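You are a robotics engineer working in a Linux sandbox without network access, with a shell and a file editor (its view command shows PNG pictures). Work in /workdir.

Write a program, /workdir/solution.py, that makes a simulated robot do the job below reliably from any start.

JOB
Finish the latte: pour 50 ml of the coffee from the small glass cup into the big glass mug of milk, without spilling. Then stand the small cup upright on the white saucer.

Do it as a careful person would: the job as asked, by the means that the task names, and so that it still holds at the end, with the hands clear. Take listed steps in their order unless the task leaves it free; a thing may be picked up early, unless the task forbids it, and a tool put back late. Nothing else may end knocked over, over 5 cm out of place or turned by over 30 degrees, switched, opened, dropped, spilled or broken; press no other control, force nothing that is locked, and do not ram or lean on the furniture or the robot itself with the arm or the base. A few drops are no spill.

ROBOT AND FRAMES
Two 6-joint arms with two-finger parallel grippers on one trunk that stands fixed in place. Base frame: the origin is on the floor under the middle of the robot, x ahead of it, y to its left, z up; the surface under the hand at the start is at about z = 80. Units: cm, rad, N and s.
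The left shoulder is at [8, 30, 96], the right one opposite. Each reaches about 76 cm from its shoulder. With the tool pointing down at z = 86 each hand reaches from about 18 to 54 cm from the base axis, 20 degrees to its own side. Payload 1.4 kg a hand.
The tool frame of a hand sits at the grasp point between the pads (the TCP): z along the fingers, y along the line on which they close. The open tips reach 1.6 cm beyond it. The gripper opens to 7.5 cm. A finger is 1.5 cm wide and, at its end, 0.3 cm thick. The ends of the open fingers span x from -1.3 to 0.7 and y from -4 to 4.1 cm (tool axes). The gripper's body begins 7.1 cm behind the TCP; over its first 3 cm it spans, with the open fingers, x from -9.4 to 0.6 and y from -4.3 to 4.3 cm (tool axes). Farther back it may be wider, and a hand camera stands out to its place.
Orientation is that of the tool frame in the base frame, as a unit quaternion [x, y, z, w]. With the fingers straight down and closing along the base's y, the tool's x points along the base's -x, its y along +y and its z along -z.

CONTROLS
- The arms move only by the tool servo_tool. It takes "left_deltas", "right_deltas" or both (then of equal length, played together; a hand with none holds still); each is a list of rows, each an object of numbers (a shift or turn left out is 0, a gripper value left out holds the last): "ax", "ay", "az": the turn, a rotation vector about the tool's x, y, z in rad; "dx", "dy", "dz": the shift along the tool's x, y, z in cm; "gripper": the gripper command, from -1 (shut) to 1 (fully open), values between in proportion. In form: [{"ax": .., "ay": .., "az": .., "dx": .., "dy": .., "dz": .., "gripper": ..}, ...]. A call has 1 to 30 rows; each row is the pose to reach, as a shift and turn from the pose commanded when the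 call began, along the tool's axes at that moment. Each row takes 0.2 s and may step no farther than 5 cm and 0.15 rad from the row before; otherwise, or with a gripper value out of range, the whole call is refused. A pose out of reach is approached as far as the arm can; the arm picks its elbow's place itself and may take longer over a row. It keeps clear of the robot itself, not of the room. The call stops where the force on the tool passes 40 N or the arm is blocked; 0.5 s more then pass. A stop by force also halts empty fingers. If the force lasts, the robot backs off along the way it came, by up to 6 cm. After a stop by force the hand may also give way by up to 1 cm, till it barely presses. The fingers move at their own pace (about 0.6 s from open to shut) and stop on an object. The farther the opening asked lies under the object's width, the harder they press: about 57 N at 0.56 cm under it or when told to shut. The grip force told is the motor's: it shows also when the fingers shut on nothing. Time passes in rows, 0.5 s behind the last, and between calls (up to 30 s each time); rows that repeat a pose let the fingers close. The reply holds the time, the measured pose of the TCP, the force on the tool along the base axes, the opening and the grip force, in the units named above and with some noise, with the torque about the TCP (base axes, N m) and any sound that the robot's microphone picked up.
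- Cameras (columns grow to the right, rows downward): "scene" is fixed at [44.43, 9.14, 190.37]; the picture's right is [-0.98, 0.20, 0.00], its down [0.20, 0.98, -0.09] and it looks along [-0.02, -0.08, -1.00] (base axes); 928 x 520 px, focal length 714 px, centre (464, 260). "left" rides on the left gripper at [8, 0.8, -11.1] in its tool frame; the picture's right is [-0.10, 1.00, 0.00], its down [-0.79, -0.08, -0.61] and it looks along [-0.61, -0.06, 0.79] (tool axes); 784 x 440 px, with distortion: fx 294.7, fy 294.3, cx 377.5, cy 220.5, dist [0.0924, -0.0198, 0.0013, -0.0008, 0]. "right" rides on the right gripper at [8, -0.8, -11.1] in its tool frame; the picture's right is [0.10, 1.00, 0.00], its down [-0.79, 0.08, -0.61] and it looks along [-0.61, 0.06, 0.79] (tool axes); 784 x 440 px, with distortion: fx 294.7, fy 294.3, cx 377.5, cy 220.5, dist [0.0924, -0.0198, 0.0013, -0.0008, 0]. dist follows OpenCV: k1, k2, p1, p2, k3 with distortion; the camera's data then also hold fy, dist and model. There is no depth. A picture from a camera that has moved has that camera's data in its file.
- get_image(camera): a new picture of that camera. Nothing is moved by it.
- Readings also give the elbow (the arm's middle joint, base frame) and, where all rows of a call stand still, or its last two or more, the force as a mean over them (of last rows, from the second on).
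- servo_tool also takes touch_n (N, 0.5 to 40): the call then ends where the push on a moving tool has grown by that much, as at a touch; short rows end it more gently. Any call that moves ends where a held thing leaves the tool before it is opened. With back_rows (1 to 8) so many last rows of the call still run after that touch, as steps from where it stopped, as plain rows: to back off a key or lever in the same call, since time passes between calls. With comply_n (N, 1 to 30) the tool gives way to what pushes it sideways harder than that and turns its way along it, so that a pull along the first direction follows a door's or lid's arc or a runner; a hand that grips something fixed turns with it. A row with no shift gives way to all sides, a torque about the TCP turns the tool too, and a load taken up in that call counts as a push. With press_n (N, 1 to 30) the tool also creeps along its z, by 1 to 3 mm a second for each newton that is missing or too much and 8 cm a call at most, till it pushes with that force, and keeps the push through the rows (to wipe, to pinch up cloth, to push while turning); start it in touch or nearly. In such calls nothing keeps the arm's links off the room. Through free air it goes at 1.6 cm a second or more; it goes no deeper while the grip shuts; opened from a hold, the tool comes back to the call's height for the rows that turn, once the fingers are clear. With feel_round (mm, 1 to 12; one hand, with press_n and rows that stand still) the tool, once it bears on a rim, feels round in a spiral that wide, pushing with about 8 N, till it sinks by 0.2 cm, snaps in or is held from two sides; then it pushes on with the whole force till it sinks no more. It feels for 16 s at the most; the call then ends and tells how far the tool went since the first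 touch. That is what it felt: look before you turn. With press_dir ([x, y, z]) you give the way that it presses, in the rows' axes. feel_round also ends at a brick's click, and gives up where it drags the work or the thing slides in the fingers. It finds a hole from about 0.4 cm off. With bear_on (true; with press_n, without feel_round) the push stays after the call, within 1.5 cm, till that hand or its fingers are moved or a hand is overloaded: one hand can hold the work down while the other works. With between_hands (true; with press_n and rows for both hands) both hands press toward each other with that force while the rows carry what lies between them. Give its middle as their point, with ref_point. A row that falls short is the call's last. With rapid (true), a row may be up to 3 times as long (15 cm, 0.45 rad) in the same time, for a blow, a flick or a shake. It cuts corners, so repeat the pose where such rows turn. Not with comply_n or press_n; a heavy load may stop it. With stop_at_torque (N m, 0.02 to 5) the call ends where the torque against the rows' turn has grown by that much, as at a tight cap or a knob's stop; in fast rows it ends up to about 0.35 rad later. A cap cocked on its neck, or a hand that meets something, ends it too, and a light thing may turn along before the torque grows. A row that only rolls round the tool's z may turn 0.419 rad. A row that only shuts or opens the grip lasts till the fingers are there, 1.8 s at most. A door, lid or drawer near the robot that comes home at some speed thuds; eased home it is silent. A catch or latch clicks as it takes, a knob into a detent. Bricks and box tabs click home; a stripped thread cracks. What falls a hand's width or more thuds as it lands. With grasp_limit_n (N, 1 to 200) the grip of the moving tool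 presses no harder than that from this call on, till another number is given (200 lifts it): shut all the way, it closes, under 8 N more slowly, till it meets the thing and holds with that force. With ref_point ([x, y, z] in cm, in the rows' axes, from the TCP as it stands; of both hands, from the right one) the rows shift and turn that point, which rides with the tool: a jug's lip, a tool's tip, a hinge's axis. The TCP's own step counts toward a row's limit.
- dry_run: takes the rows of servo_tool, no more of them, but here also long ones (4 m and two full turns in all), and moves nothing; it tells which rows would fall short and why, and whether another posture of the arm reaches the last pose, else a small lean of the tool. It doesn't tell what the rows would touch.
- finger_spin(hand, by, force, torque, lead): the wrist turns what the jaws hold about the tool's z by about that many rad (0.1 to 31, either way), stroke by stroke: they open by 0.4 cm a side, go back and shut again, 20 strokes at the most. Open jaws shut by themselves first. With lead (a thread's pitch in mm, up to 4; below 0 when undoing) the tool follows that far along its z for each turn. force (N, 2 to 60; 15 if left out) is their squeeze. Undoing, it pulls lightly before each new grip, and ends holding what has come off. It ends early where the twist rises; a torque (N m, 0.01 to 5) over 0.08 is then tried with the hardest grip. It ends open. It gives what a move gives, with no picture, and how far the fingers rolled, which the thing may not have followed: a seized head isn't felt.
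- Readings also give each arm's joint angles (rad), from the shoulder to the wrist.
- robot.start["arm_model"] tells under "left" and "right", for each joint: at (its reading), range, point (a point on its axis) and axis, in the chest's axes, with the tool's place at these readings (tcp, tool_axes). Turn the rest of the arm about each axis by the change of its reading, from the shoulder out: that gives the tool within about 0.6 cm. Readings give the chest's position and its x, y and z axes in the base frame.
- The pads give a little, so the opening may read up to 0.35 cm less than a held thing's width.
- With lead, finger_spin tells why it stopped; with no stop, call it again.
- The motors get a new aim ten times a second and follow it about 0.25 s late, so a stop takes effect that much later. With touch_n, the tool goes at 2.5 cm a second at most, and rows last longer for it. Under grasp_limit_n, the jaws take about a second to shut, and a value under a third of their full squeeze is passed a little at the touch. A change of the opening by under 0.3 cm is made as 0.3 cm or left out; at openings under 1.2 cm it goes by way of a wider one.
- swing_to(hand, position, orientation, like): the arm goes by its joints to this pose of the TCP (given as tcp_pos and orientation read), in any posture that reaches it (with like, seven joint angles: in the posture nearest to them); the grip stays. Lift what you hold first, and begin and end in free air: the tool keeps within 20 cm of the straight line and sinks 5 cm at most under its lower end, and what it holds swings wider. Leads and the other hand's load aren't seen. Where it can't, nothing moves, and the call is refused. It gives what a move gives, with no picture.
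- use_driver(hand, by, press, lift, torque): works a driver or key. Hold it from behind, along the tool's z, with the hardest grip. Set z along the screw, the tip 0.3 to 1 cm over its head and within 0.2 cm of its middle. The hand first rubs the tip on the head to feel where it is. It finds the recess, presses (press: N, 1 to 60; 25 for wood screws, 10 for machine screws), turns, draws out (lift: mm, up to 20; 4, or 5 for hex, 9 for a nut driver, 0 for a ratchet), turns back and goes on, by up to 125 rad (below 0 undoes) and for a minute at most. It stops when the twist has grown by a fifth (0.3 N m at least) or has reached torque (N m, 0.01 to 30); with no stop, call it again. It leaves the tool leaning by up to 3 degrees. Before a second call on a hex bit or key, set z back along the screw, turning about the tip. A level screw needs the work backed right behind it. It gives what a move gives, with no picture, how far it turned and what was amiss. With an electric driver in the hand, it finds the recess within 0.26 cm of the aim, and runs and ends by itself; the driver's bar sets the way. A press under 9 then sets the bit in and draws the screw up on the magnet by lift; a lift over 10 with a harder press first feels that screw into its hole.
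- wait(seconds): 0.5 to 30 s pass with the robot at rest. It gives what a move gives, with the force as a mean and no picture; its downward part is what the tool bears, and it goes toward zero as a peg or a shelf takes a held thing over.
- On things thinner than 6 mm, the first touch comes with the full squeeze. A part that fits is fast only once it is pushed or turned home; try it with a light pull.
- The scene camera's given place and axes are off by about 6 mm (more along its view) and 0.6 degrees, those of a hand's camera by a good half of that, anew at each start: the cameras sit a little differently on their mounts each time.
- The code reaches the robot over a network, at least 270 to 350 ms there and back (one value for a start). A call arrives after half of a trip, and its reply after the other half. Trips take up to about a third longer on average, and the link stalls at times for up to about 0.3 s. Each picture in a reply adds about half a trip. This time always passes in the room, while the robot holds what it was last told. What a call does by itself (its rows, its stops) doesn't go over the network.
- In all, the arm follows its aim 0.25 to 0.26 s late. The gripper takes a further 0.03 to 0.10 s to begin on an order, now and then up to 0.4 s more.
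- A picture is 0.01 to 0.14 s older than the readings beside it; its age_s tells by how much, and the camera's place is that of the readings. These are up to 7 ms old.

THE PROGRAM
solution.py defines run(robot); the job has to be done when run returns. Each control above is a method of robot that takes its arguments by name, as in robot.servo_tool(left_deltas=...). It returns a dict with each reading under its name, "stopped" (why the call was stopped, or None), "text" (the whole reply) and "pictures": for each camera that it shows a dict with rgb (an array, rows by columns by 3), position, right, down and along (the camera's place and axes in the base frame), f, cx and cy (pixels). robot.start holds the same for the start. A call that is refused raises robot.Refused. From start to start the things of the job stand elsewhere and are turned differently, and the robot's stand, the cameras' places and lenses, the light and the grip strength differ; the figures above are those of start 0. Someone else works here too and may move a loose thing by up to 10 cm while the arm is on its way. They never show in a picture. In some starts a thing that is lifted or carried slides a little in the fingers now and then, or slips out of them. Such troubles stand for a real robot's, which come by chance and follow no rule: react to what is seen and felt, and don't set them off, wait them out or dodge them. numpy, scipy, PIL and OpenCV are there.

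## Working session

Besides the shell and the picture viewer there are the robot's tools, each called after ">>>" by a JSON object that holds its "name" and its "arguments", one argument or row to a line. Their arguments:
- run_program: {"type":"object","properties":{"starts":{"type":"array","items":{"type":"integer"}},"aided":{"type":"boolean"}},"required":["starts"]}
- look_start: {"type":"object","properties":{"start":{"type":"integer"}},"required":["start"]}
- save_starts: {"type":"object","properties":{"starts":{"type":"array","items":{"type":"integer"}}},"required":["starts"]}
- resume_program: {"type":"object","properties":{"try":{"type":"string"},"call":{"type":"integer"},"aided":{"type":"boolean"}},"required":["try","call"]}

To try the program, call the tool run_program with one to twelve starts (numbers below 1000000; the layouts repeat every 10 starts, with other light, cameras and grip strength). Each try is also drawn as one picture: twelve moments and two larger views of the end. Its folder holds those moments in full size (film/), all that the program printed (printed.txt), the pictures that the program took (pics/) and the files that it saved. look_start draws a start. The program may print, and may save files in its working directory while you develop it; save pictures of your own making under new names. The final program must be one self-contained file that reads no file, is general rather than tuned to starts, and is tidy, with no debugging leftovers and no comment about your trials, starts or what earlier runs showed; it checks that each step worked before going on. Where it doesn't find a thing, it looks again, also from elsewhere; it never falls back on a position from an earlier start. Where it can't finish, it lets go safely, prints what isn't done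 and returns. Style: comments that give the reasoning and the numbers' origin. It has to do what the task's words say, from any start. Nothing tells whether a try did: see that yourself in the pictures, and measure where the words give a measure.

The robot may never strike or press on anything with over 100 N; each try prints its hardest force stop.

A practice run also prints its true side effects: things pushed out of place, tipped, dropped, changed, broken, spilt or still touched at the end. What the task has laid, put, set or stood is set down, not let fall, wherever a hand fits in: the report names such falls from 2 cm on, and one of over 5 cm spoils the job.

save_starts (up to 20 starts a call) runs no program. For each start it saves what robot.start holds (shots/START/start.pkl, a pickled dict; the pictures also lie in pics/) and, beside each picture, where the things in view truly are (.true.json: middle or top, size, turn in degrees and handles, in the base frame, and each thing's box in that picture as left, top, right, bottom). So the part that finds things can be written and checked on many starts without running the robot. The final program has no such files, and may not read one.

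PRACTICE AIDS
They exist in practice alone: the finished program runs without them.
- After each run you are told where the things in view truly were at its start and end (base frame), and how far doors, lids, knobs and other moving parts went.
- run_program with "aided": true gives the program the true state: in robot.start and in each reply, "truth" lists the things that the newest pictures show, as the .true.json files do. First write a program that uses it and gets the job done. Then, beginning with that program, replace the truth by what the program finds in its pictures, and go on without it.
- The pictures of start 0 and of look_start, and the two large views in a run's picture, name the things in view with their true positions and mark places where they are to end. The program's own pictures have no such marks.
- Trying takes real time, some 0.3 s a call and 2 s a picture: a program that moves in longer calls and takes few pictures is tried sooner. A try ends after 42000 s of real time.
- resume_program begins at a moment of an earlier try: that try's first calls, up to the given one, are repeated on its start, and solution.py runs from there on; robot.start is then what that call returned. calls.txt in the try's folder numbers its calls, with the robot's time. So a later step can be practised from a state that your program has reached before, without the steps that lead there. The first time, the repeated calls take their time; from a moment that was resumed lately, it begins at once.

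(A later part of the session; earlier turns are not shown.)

View /workdir/dev/m0.png

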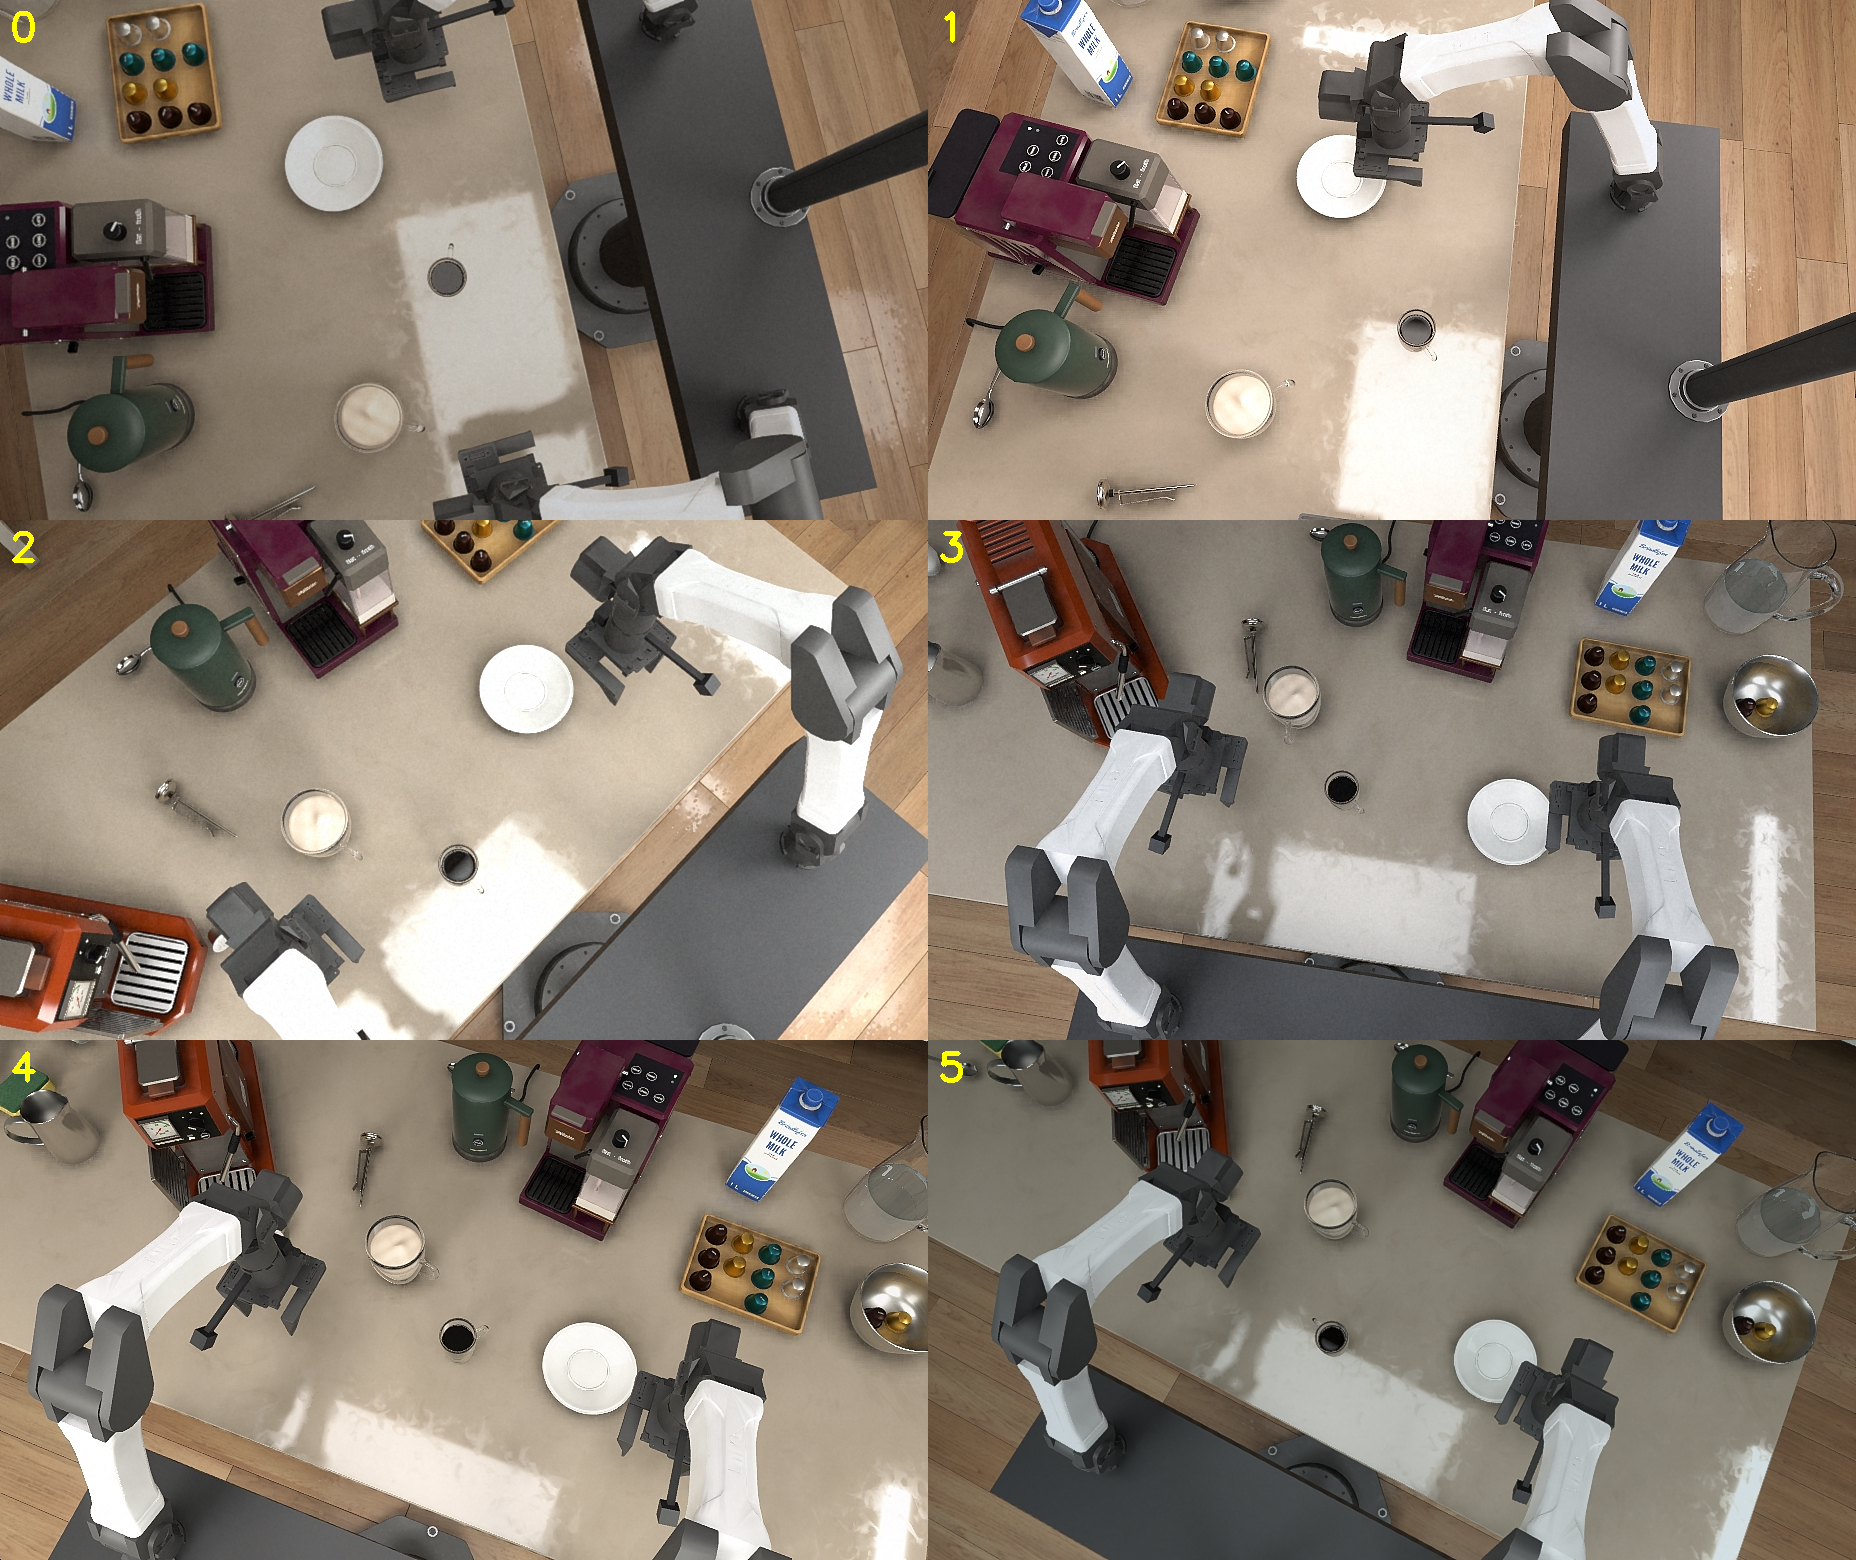

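View /workdir/dev/m1.png

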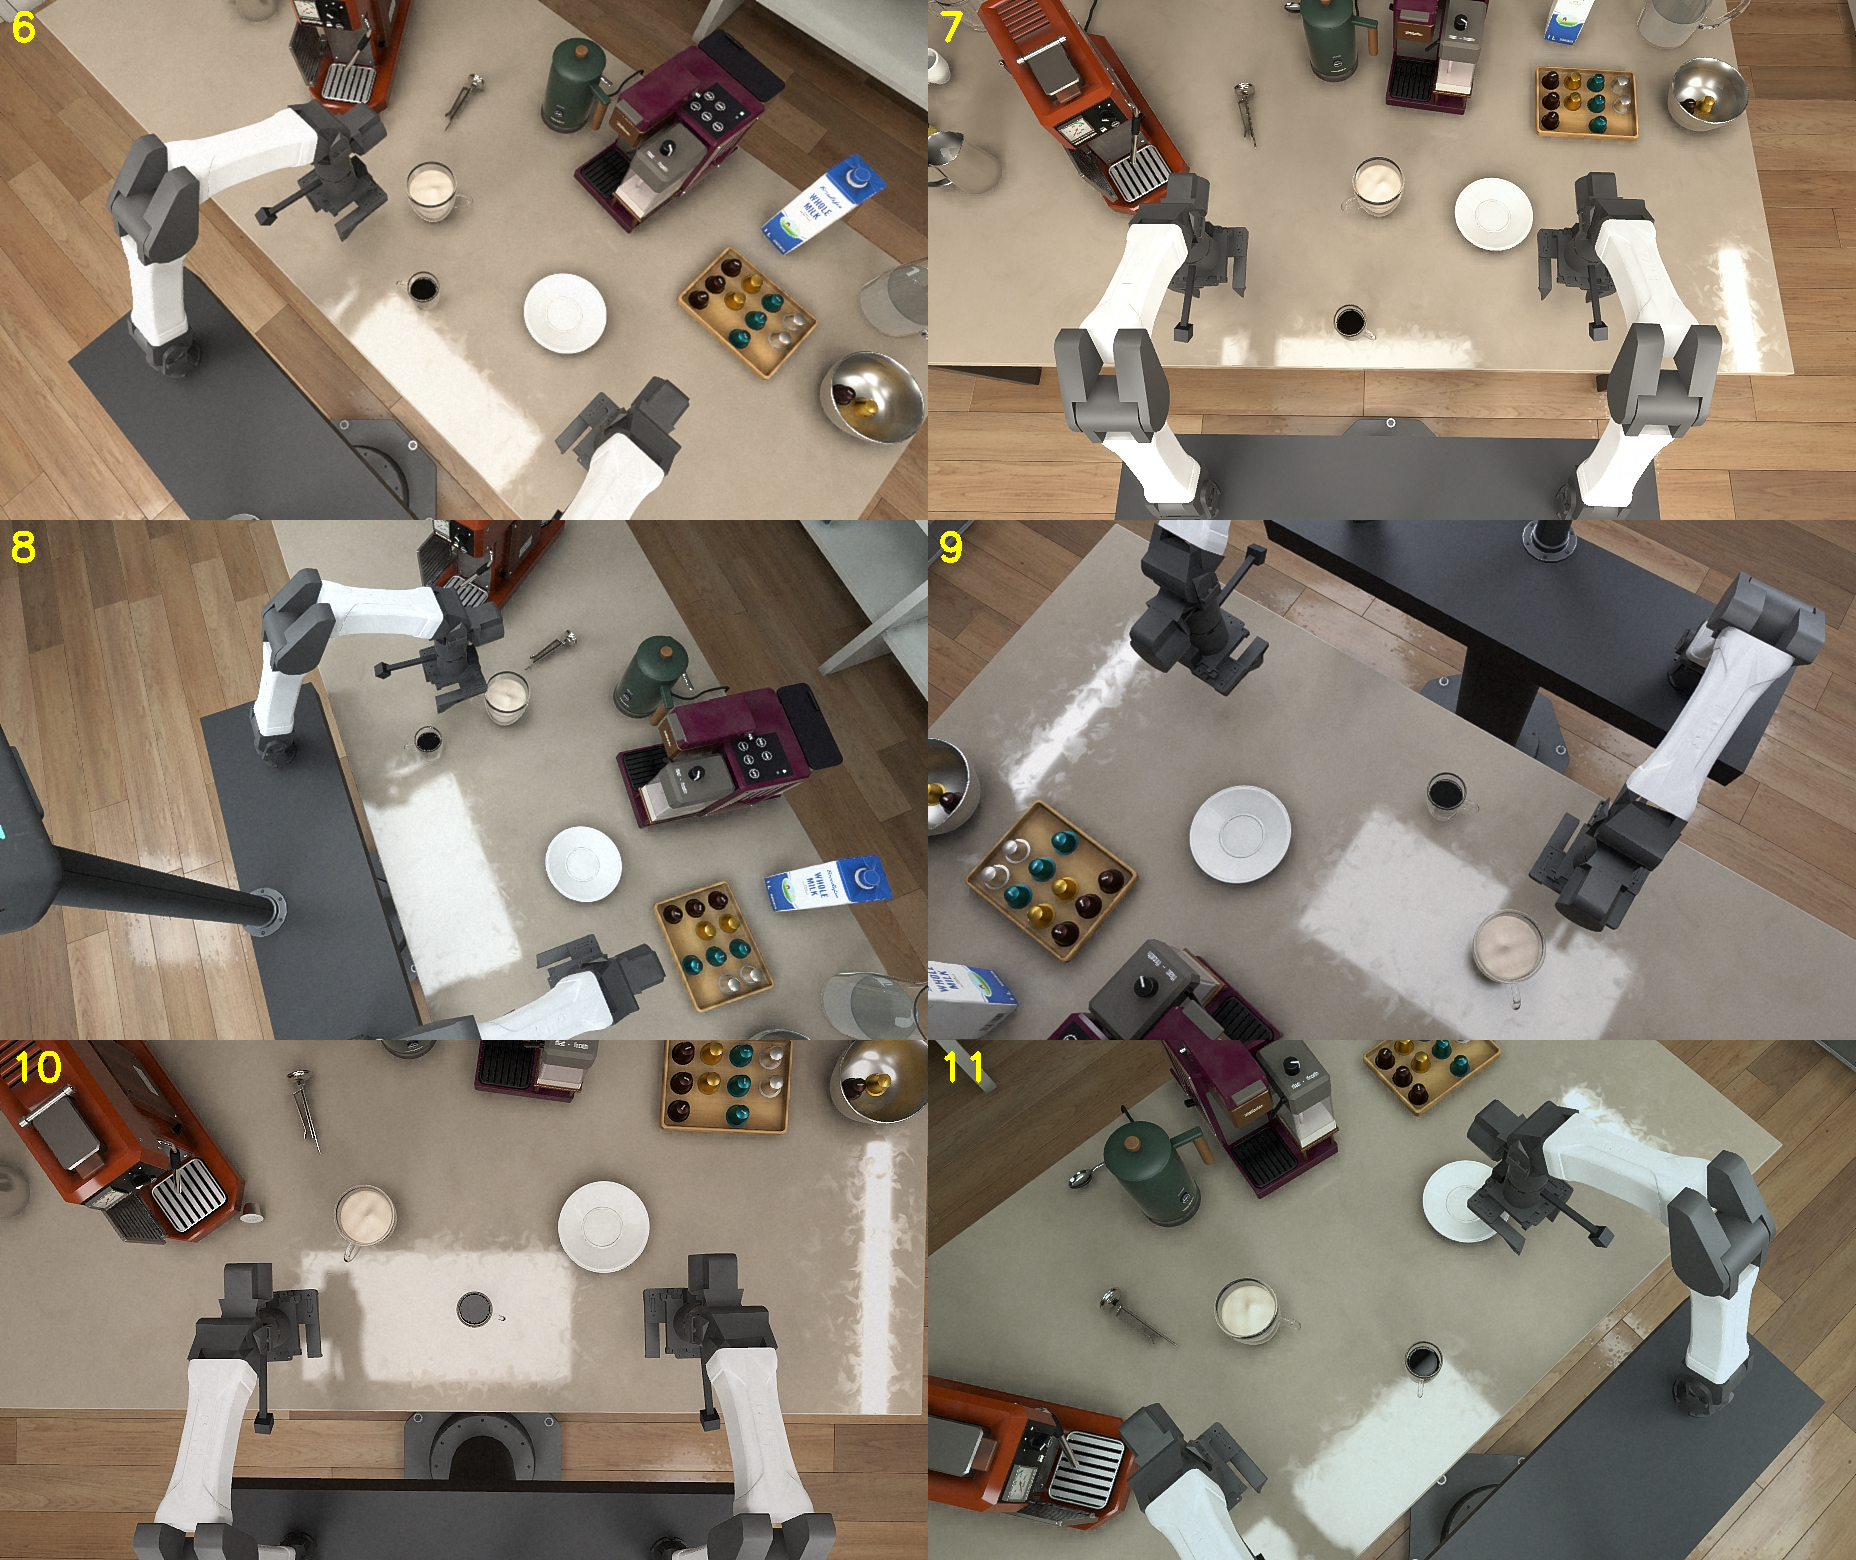

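```bash
cd /workdir; cat > dev/crops.py <<'E'
import pickle, numpy as np, cv2, json
def proj(c,P):
    d=np.asarray(P,float)-c['position']; z=d@c['along']
    return np.stack([c['cx']+c['f']*(d@c['right'])/z, c['cy']+c['f']*(d@c['down'])/z],-1)
rows=[]
for s in range(20):
    d=pickle.load(open(f'shots/{s}/start.pkl','rb')); c=d['pictures']['scene']
    t=json.load(open(f'shots/{s}/pics/000_scene.true.json'))['things']
    o=[o for o in t if o['name']=='small glass cup'][0]
    u=proj(c,o['centre']).astype(int)
    im=cv2.copyMakeBorder(c['rgb'][:,:,::-1],50,50,50,50,0)[u[1]+50-40:u[1]+50+40,u[0]+50-40:u[0]+50+40]
    im=cv2.resize(im,None,fx=3.5,fy=3.5,interpolation=cv2.INTER_CUBIC); cv2.putText(im,str(s),(5,20),0,.7,(0,255,255),2)
    rows.append(im)
cv2.imwrite('dev/c.png',np.vstack([np.hstack(rows[i*5:i*5+5]) for i in range(4)]))
E
python3 dev/crops.py
cat > dev/kin.py <<'E'
import numpy as np
from scipy.spatial.transform import Rotation as Rot
def rot(axis,a):
    x,y,z=axis; K=np.array([[0,-z,y],[z,0,-x],[-y,x,0]])
    return np.eye(3)+np.sin(a)*K+(1-np.cos(a))*K@K
class Arm:
    def __init__(s,m,chest=(0,0,96)):
        idx=[0,1,3,4,5,6]
        s.q0=np.array(m['at'])[idx]; s.rng=np.array(m['range'])[idx]
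        s.pt=np.array(m['point'])[idx]+chest; ax=np.array(m['axis'])[idx]; s.ax=ax/np.linalg.norm(ax,axis=1)[:,None]
        s.tcp=np.array(m['tcp'])+chest; s.R0=Rot.from_matrix(np.array(m['tool_axes']).T).as_matrix()
    def fk(s,q):
        R=np.eye(3); t=np.zeros(3); P=[];A=[]
        for i in range(6):
            P.append(R@s.pt[i]+t); A.append(R@s.ax[i])
            Ri=rot(s.ax[i],q[i]-s.q0[i]); t=t+R@(s.pt[i]-Ri@s.pt[i]); R=R@Ri
        return R@s.tcp+t,R@s.R0,np.array(P),np.array(A)
    def ik(s,p,R,q=None,it=40):
        q=s.q0.copy() if q is None else np.array(q,float)
        for _ in range(it):
            pp,RR,P,A=s.fk(q)
            e=np.r_[p-pp,20*Rot.from_matrix(R@RR.T).as_rotvec()]
            if np.linalg.norm(e)<0.02: return q,True
            J=np.vstack([np.cross(A,pp-P).T,20*A.T])
            dq=np.linalg.solve(J.T@J+1.0*np.eye(6),J.T@e)
            dq*=min(1,0.4/np.abs(dq).max())
            q=np.clip(q+dq,s.rng[:,0],s.rng[:,1])
        return q,False
def side_R(az,pitch):
    a=np.array([np.cos(az),np.sin(az),0]); z=a*np.cos(pitch)-np.array([0,0,1])*np.sin(pitch)
    y=np.array([-np.sin(az),np.cos(az),0]); return np.column_stack([np.cross(y,z),y,z])
E
cat > dev/reach.py <<'E'
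import pickle,json,sys; sys.path.insert(0,'dev')
from kin import *
d=pickle.load(open('shots/0/start.pkl','rb'))
arms={h:Arm(d['arm_model'][h]) for h in ('left','right')}
for s in range(10):
    t={o['name']:o for o in json.load(open(f'shots/{s}/pics/000_scene.true.json'))['things']}
    print('layout',s,'handle',t['small glass cup']['yaw'])
    for nm,z in (('small glass cup',84.5),('saucer',85.5),('double-wall glass mug',95)):
        c=np.r_[t[nm]['centre'][:2],z]
        o=f'  {nm[:10]:10s} {c[:2]}'
        for h in arms:
            ok=[az for az in range(-150,151,10) if arms[h].ik(c,side_R(np.radians(az),np.radians(42)))[1]]
            o+=f'  {h}: {(ok[0],ok[-1],len(ok)) if ok else None}'
        print(o)
E
python3 dev/reach.py
```

```text
layout 0 handle -109.0
  small glas [45.3  0.2]  left: (-120, 50, 18)  right: (-50, 120, 18)
  saucer     [ 59.1 -19.7]  left: None  right: (-60, 80, 15)
  double-wal [58.7 19.1]  left: (-70, 50, 13)  right: None
layout 1 handle 131.0
  small glas [36.3 -2.7]  left: (-140, 50, 20)  right: (-50, 130, 19)
  saucer     [ 52.5 -28.6]  left: None  right: (-90, 90, 19)
  double-wal [58.8  9.9]  left: (-80, 30, 12)  right: None
layout 2 handle 178.0
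  small glas [37.7  7.2]  left: (-130, 60, 20)  right: (-40, 140, 19)
  saucer     [ 51.8 -20.6]  left: None  right: (-80, 100, 19)
  double-wal [55.4 17.2]  left: (-80, 60, 15)  right: None
layout 3 handle -128.0
  small glas [44.1  7.6]  left: (-120, 60, 19)  right: (-30, 120, 16)
  saucer     [ 44.5 -20.4]  left: (-90, -10, 9)  right: (-80, 110, 20)
  double-wal [57.3 19.2]  left: (-80, 60, 15)  right: None
layout 4 handle -46.0
  small glas [48.8  1.1]  left: (-110, 50, 17)  right: (-40, 110, 16)
  saucer     [ 51.9 -18.7]  left: (-60, -30, 4)  right: (-70, 100, 18)
  double-wal [57.7 14.6]  left: (-80, 50, 14)  right: None
layout 5 handle 70.0
  small glas [40.   6.7]  left: (-130, 60, 20)  right: (-40, 130, 18)
  saucer     [ 49.8 -21.9]  left: None  right: (-80, 100, 19)
  double-wal [60.  14.7]  left: (-70, 40, 12)  right: None
layout 6 handle 118.0
  small glas [42.7 10.4]  left: (-120, 60, 19)  right: (-20, 120, 15)
  saucer     [ 58.8 -11.1]  left: (-50, -20, 4)  right: (-50, 90, 15)
  double-wal [58.3 20.1]  left: (-80, 50, 14)  right: None
layout 7 handle -121.0
  small glas [34.7  5.9]  left: (-130, 50, 19)  right: (-40, 140, 19)
  saucer     [ 57.5 -19.5]  left: None  right: (-70, 90, 17)
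  double-wal [59.5  3.9]  left: (-70, 20, 10)  right: (10, 60, 6)
layout 8 handle 170.0
  small glas [34.1 21.6]  left: (-100, 70, 18)  right: (0, 120, 13)
  saucer     [ 55.8 -12.1]  left: (-70, -10, 7)  right: (-60, 100, 17)
  double-wal [52.  25.1]  left: (-80, 70, 16)  right: None
layout 9 handle 99.0
  small glas [42.   9.4]  left: (-120, 60, 19)  right: (-30, 120, 16)
  saucer     [ 62.4 -14.9]  left: None  right: (-40, 70, 12)
  double-wal [58.1 27.3]  left: (-70, 60, 14)  right: None
```

View /workdir/dev/c.png

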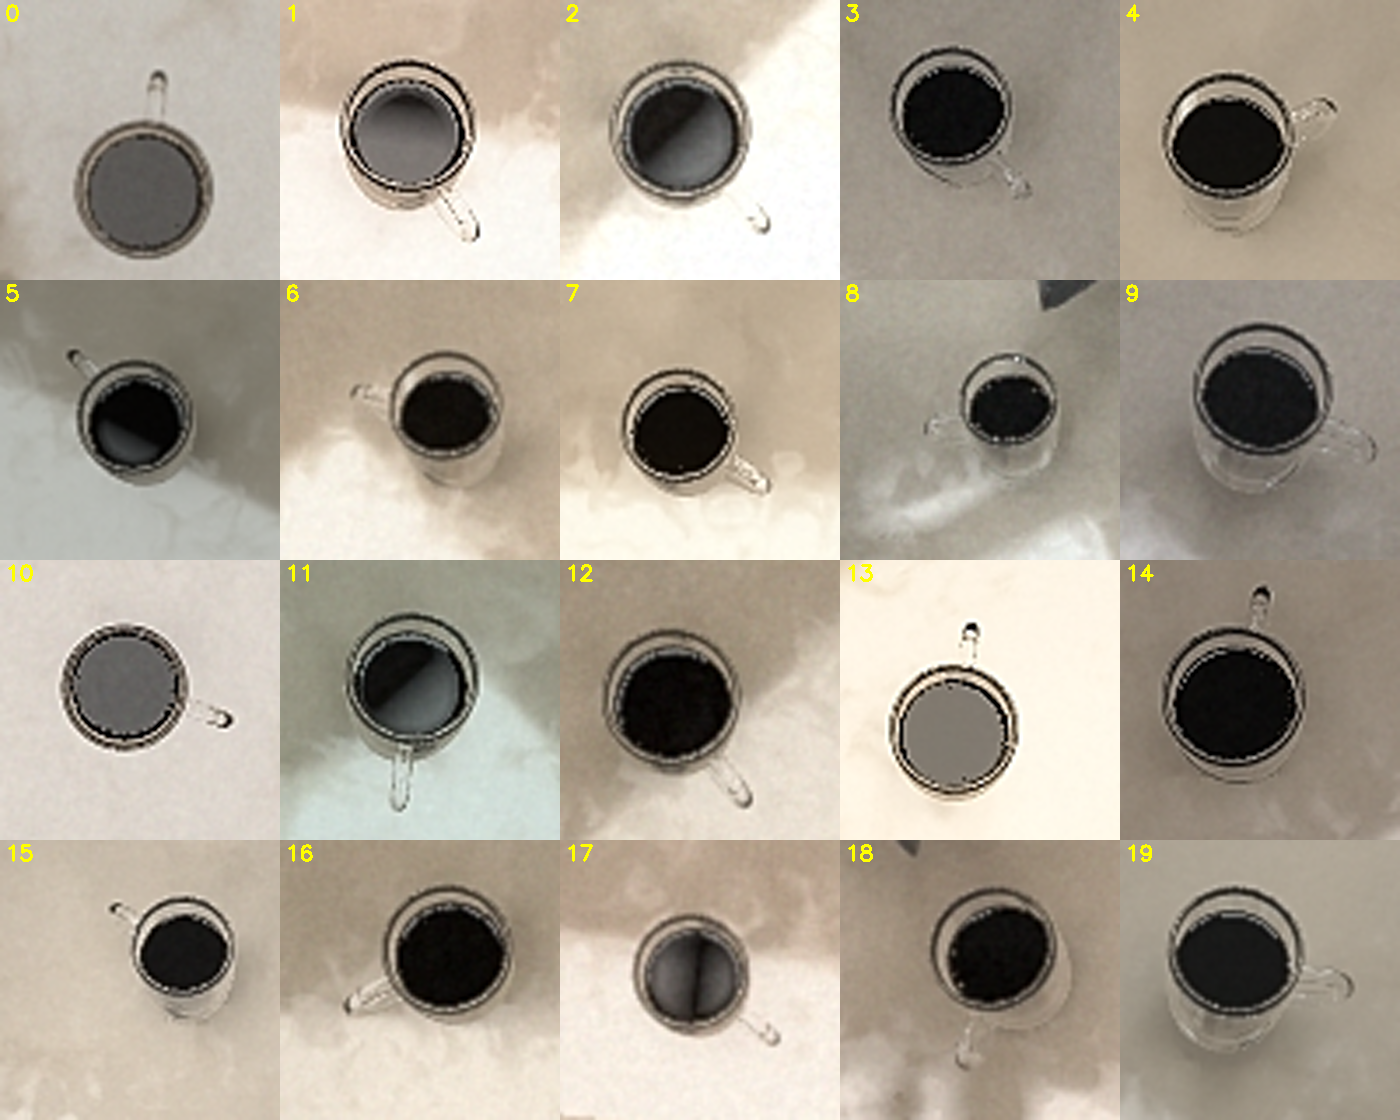

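```bash
cd /workdir; cat > dev/base.py <<'E'
import numpy as np, pickle, cv2
from scipy.spatial.transform import Rotation as Rot
def side_R(az,pitch):
    a=np.array([np.cos(az),np.sin(az),0]); z=a*np.cos(pitch)-np.array([0,0,1])*np.sin(pitch)
    y=np.array([-np.sin(az),np.cos(az),0]); return np.column_stack([np.cross(y,z),y,z])
class B:
    def __init__(s,robot): s.r=robot; s.last=robot.start; s.n=0
    def pose(s,h): return np.array(s.last[h+'_tcp_pos']),Rot.from_quat(s.last[h+'_orientation']).as_matrix()
    def go(s,h,p,R=None,v=2.5,w=0.1,grip=None,fix=0,**kw):
        for k in range(1+fix):
            p0,R0=s.pose(h)
            if R is None: R=R0
            d=R0.T@(np.array(p)-p0); rv=Rot.from_matrix(R0.T@R).as_rotvec()
            n=int(min(30,max(2,np.ceil(1.5*np.linalg.norm(d)/v),np.ceil(1.5*np.linalg.norm(rv)/w))))
            rows=[]
            for i in range(1,n+1):
                t=i/n; t=t*t*(3-2*t)
                row=dict(zip(('dx','dy','dz','ax','ay','az'),map(float,np.r_[d*t,rv*t])))
                if grip is not None: row['gripper']=grip
                rows.append(row)
            s.last=s.r.servo_tool(**{h+'_deltas':rows},**kw)
            p1,R1=s.pose(h)
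            print(h,'t',s.last['time_s'],'to',np.round(p,1),'err',np.round(p1-p,2),'deg',np.round(np.degrees(Rot.from_matrix(R1@R.T).as_rotvec()),1),'F',s.last[h+'_contact_force'],'stop',s.last['stopped'],list(s.last.get('pictures',{})))
    def snap(s,cam,name):
        r=s.r.get_image(camera=cam)
        d={k:v for k,v in s.last.items() if k!='pictures'}; d.update(r)
        pickle.dump(d,open(name+'.pkl','wb')); cv2.imwrite(name+'.png',r['pictures'][cam]['rgb'][:,:,::-1])
        return r
def truth(t,name):
    o=[o for o in (t['things'] if isinstance(t,dict) else t) if o['name']==name][0]
    off={'small glass cup':1.3,'double-wall glass mug':1.8}.get(name,0); a=np.radians(o['yaw'])
    return np.array(o['centre'][:2])-off*np.array([np.cos(a),np.sin(a)]),a
E
cat > solution.py <<'E'
import sys,os; sys.path.insert(0,'/workdir/dev')
from base import *
def run(robot):
    print(os.getcwd())
    b=B(robot); T=robot.start['truth']; print(type(T))
    c,ha=truth(T,'small glass cup')
    for h,az in (('left',-65),('right',50)):
        p,R=b.pose(h); b.go(h,p+[0,0,9])
        az=np.radians(az); a=np.array([np.cos(az),np.sin(az),0]); R=side_R(az,np.radians(42))
        b.go(h,np.r_[c,96]-12*a,R,fix=1)
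        r=b.snap(h,h+'_a'); print(r['text']); print(r.keys())
        b.go(h,np.r_[c,85]-9*a,R,fix=1)
        b.snap(h,h+'_b')
    print(b.last['text'])
    b.snap('scene','s1')
    h='left'; az=np.radians(-65); a=np.array([np.cos(az),np.sin(az),0]); R=side_R(az,np.radians(42))
    b.go(h,np.r_[c,84.5]-4*a,R,fix=1)
    b.snap(h,h+'_c'); b.snap('right','right_c')
E
```

```text
(no output)
```

>>> {"name": "run_program", "arguments": {
  "starts": [0],
  "aided": true
}}

```text
start 0: the program ran to its end; ended at 30 s after 19 calls; force stops 0; side effects: none; picture: runs/002_start0/film.png
truly, at the start (base frame, cm): small glass cup middle [45.3, 0.2, 83.8], turned -109.0 degrees; double-wall glass mug middle [58.7, 19.1, 85.2], turned 153.0 degrees; saucer middle [59.1, -19.7, 81.0], turned 74.0 degrees; used vanilla coffee capsule middle [61.7, 38.7, 81.4], turned -86.0 degrees; folding cup shelf middle [60.1, 52.9, 94.5], turned to 92.0 degrees (shut 0.0, open 92.0); steam wand middle [67.1, 45.8, 94.0], turned to 0.0 degrees (shut 0.0, open 72.0); dark coffee capsule middle [78.3, -32.1, 81.8], turned -38.0 degrees; decaf coffee capsule middle [77.4, -41.6, 81.8], turned 55.0 degrees; milk thermometer middle [77.9, 29.0, 81.2], turned 103.0 degrees; dark coffee capsule middle [82.8, -32.5, 81.8], turned 62.0 degrees; mild coffee capsule middle [82.7, -36.9, 81.8], turned 104.0 degrees; wooden capsule tray middle [82.5, -39.5, 80.9], turned -93.0 degrees; decaf coffee capsule middle [82.3, -41.8, 81.8], turned -180.0 degrees; steam espresso machine middle [76.4, 56.8, 95.6], turned -55.0 degrees
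truly, at the end (base frame, cm): small glass cup middle [45.3, 0.2, 83.8], turned -109.0 degrees; double-wall glass mug middle [58.7, 19.1, 85.2], turned 153.0 degrees; saucer middle [59.1, -19.7, 81.0], turned 74.0 degrees; used vanilla coffee capsule middle [61.7, 38.7, 81.4], turned -86.0 degrees; milk spout middle [83.2, -6.8, 97.9], turned to 0.0 degrees (shut 0.0, open 75.0); black drip tray middle [86.6, -3.8, 81.5], turned -98.0 degrees; frother button middle [87.3, 11.2, 86.6], slid to -0.0 (shut 0.0, open 0.2)
truly, parts that move: folding cup shelf turns from 0 (shut) to 92 (open) degrees: 92 at the start, 92 to 92 on the way, 92 at the end; steam wand turns from 0 (shut) to 72 (open) degrees: 0 at the start, 0 to 0 on the way, 0 at the end; milk spout turns from 0 (shut) to 75 (open) degrees: 0 at the start, 0 to 0 on the way, 0 at the end; frother button slides from 0 (shut) to 2 (open) mm: -0 at the start, -0 to -0 on the way, -0 at the end
/workdir/runs/002_start0
<class 'list'>
left t 1.9 to [39.6 30.2 97.8] err [-0.09  0.02 -0.61] deg [-0.   0.9 -0. ] F [-0.7, -0.6, -2.4] stop None []
left t 7.1 to [40.7 12.3 96. ] err [0.32 0.19 0.45] deg [ 0.3 -0.5  0.5] F [3.4, 0.0, 0.6] stop None []
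left t 8.3 to [40.7 12.3 96. ] err [-0.02  0.06  0.17] deg [ 0.1 -0.2  0.2] F [3.3, -0.4, 0.5] stop None []
taken
dict_keys(['stopped', 'text', 'taken', 'truth', 'pictures'])
left t 11.2 to [41.9  9.6 85. ] err [-0.01 -0.39  0.6 ] deg [-0.7 -0.9 -0.8] F [1.1, 0.4, 2.0] stop None []
left t 12.4 to [41.9  9.6 85. ] err [-0.09 -0.1  -0.16] deg [-0.1  0.1 -0.3] F [0.2, 0.5, 1.8] stop None []
right t 15.1 to [ 39.8 -30.   97.4] err [-0.21  0.05 -0.49] deg [0.1 1.  0. ] F [-4.5, 0.3, -3.6] stop None []
right t 19.5 to [38.  -7.8 96. ] err [ 0.26 -0.09  0.36] deg [-0.2 -0.3 -0.5] F [3.0, 1.4, 0.6] stop None []
right t 20.8 to [38.  -7.8 96. ] err [ 0.03 -0.04 -0.06] deg [-0.  -0.2 -0. ] F [3.7, 2.1, 0.8] stop None []
taken
dict_keys(['stopped', 'text', 'taken', 'truth', 'pictures'])
right t 23.6 to [39.9 -5.5 85. ] err [0.07 0.1  0.72] deg [ 0.5 -1.1  0.8] F [0.7, -1.5, 3.9] stop None []
right t 24.9 to [39.9 -5.5 85. ] err [-0.1  -0.06 -0.21] deg [-0.3  0.   0.1] F [0.7, -0.8, 1.0] stop None []
time_s: 24.9
left_tcp_pos: [41.8, 9.52, 84.79]
left_orientation: [0.492, 0.77, -0.22, 0.342]
left_contact_force: [-0.8, 0.7, 1.4]
left_ft_torque: [-0.03, 0.01, -0.04]
left_width: 7.5
left_grasp_force: 0.0
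left_joint angles: [0.358, 0.311, 0.0, 2.194, -0.031, 1.019, -0.585]
left_elbow: [15.39, 26.5, 121.1]
right_tcp_pos: [39.84, -5.53, 84.79]
right_orientation: [-0.388, 0.828, 0.17, 0.367]
right_contact_force: [0.7, -0.8, 1.0]
right_ft_torque: [-0.06, 0.02, 0.03]
right_width: 7.5
right_grasp_force: 0.0
right_joint angles: [0.557, 0.265, 0.0, 2.292, -0.223, 1.337, -0.222]
right_elbow: [13.6, -25.31, 121.5]
right joints allow a turn about the tool's z of: [2.269, -1.92]
chest position: [0.0, 0.01, 96.0]
chest axes: [[1.0, 0.0, 0.0], [0.0, 1.0, 0.0], [0.0, 0.0, 1.0]]
left t 27.7 to [44.   5.1 84.5] err [-0.3   0.37 -0.38] deg [ 0.3  0.7 -0.1] F [-6.1, 3.9, 1.1] stop None []
left t 29.1 to [44.   5.1 84.5] err [ 0.22 -0.09  0.13] deg [-0.1 -0.   0.1] F [-3.9, 1.8, 0.3] stop None []
```

```bash
cd /workdir; ls runs/002_start0 runs/002_start0/pics; cat runs/002_start0/calls.txt | head -30; cd runs/002_start0; python3 -c "
import cv2,numpy as np
f=lambda n:cv2.imread(n+'.png')
cv2.imwrite('/workdir/dev/c.png',np.vstack([np.hstack([f('left_'+k),f('right_'+k)]) for k in 'abc']))"
```

```text
runs/002_start0:
calls.txt
film
film.png
left_a.pkl
left_a.png
left_b.pkl
left_b.png
left_c.pkl
left_c.png
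pics
printed.txt
right_a.pkl
right_a.png
right_b.pkl
right_b.png
right_c.pkl
right_c.png
s1.pkl
s1.png
solution.py

runs/002_start0/pics:
000_left.json
000_left.png
000_right.json
000_right.png
000_scene.json
000_scene.png
005_left.json
005_left.png
009_left.json
009_left.png
014_right.json
014_right.png
018_right.json
018_right.png
019_scene.json
019_scene.png
022_left.json
022_left.png
023_right.json
023_right.png
1 1.9 s servo_tool
2 7.1 s servo_tool
3 8.3 s servo_tool
4 8.7 s get_image
5 11.2 s servo_tool
6 12.4 s servo_tool
7 12.8 s get_image
8 15.1 s servo_tool
9 19.5 s servo_tool
10 20.8 s servo_tool
11 21.1 s get_image
12 23.6 s servo_tool
13 24.9 s servo_tool
14 25.4 s get_image
15 25.9 s get_image
16 27.7 s servo_tool
17 29.1 s servo_tool
18 29.4 s get_image
19 30.0 s get_image
```

View /workdir/dev/c.png

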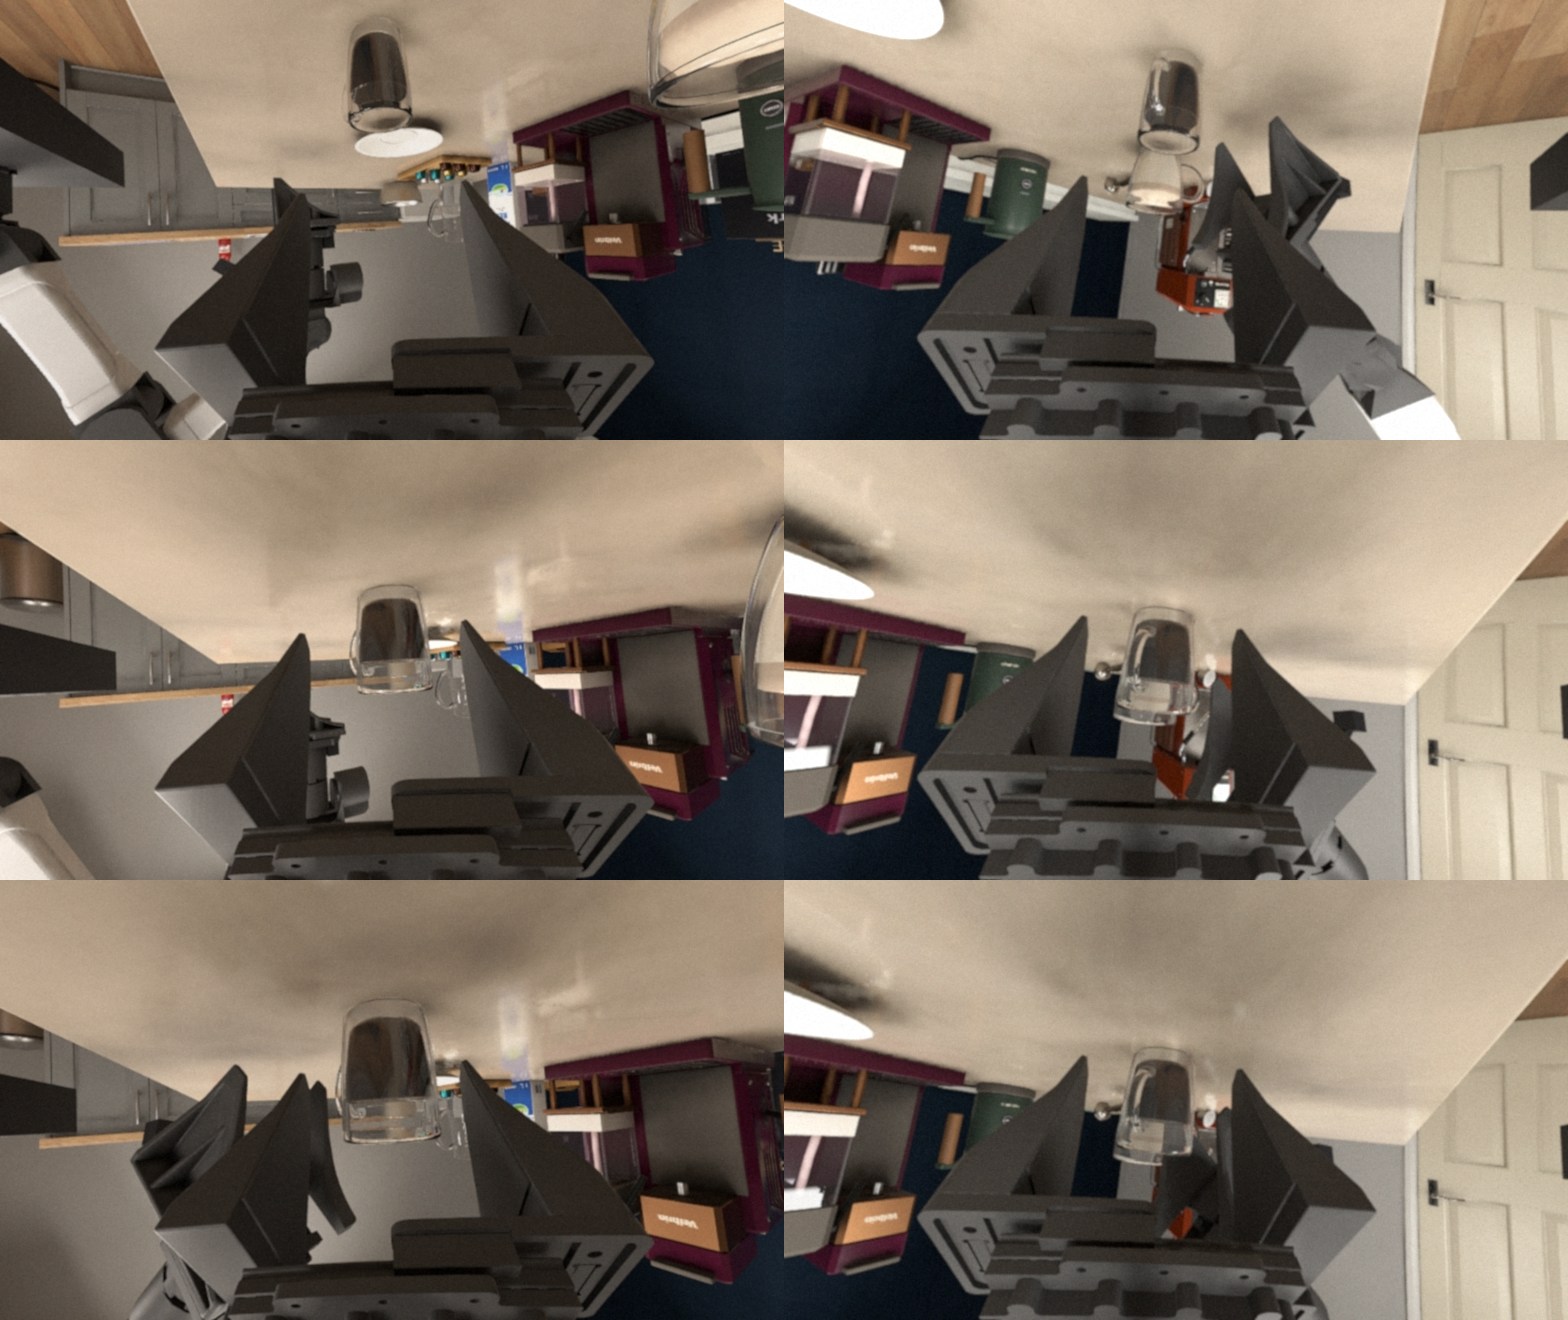

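```bash
cd /workdir/runs/002_start0; python3 -c "
import cv2,numpy as np
def f(n,x,y,w,s):
    im=cv2.imread(n+'.png')[max(0,y-w):y+w,x-w:x+w][::-1,::-1]
    return cv2.resize(im,(s,s),interpolation=cv2.INTER_CUBIC)
cv2.imwrite('/workdir/dev/c.png',np.hstack([f('left_c',388,192,85,680),f('right_a',385,105,70,680)]))"
```

```text
(no output)
```

View /workdir/dev/c.png

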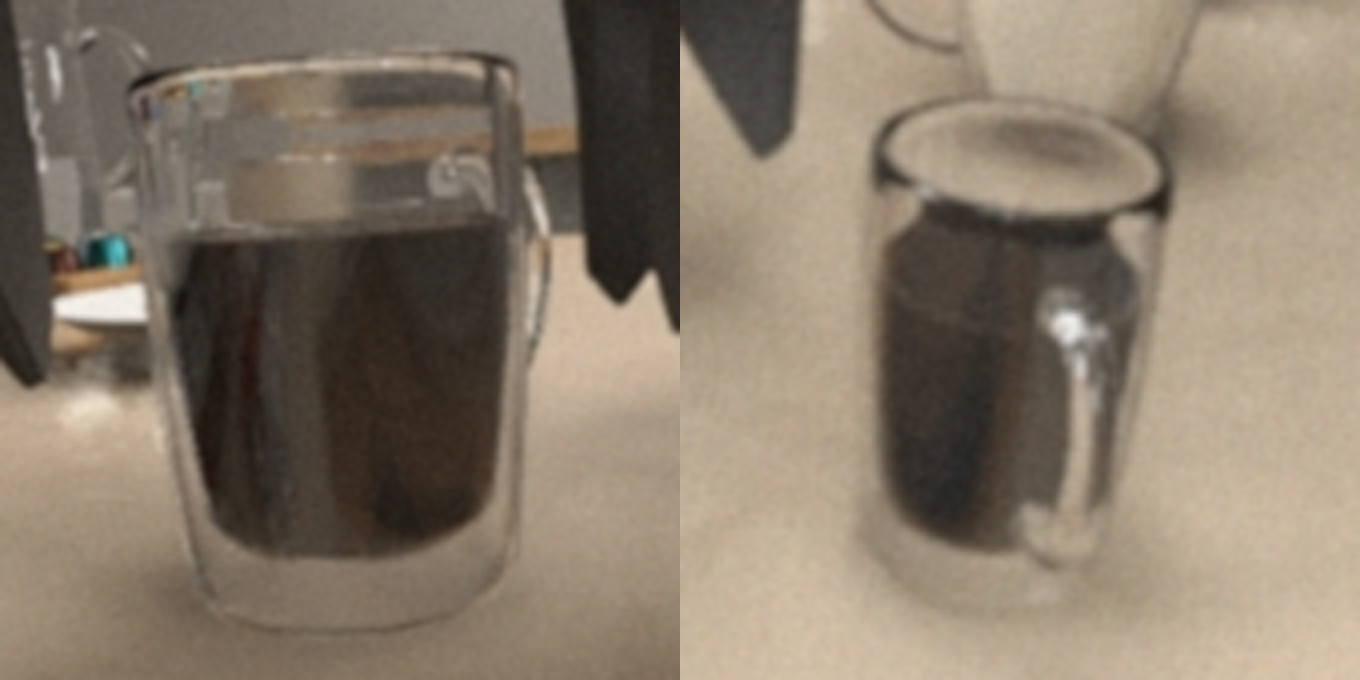

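```bash
cd /workdir/runs/002_start0; ls film; python3 -c "
import cv2,numpy as np,glob
print(cv2.imread('film.png').shape,[cv2.imread(f).shape for f in sorted(glob.glob('film/*.png'))][:3])
import pickle; d=pickle.load(open('left_c.pkl','rb')); print(d['taken'], d['truth'][:2]); print({k:v for k,v in d['pictures']['left'].items() if k!='rgb'})"
```

```text
00_0s.png
01_7s.png
02_7s.png
03_12s.png
04_12s.png
05_20s.png
06_20s.png
07_25s.png
08_25s.png
09_26s.png
10_26s.png
11_30s.png
(1000, 1280, 3) [(400, 640, 3), (400, 640, 3), (400, 640, 3)]
 [{'name': 'small glass cup', 'centre': [45.3, 0.2, 83.8], 'size': [8.2, 5.6, 7.6], 'yaw': -109.0, 'tilt': 0, 'foot_top_z': [80.0, 87.6]}, {'name': 'double-wall glass mug', 'centre': [58.7, 19.1, 85.2], 'size': [12.7, 9.1, 10.4], 'yaw': 153.0, 'tilt': 0, 'foot_top_z': [80.0, 90.4]}]
{'position': array([39.19, 17.57, 86.07]), 'right': array([0.9288, 0.3634, 0.0729]), 'down': array([-0.0406, -0.0956,  0.9946]), 'along': array([ 0.3684, -0.9267, -0.074 ]), 'f': 294.7, 'cx': 377.5, 'cy': 220.5, 'fy': 294.3, 'dist': array([ 0.0924, -0.0198,  0.0013, -0.0008,  0.    ]), 'model': 'radial', 'age_s': 0.046}
```

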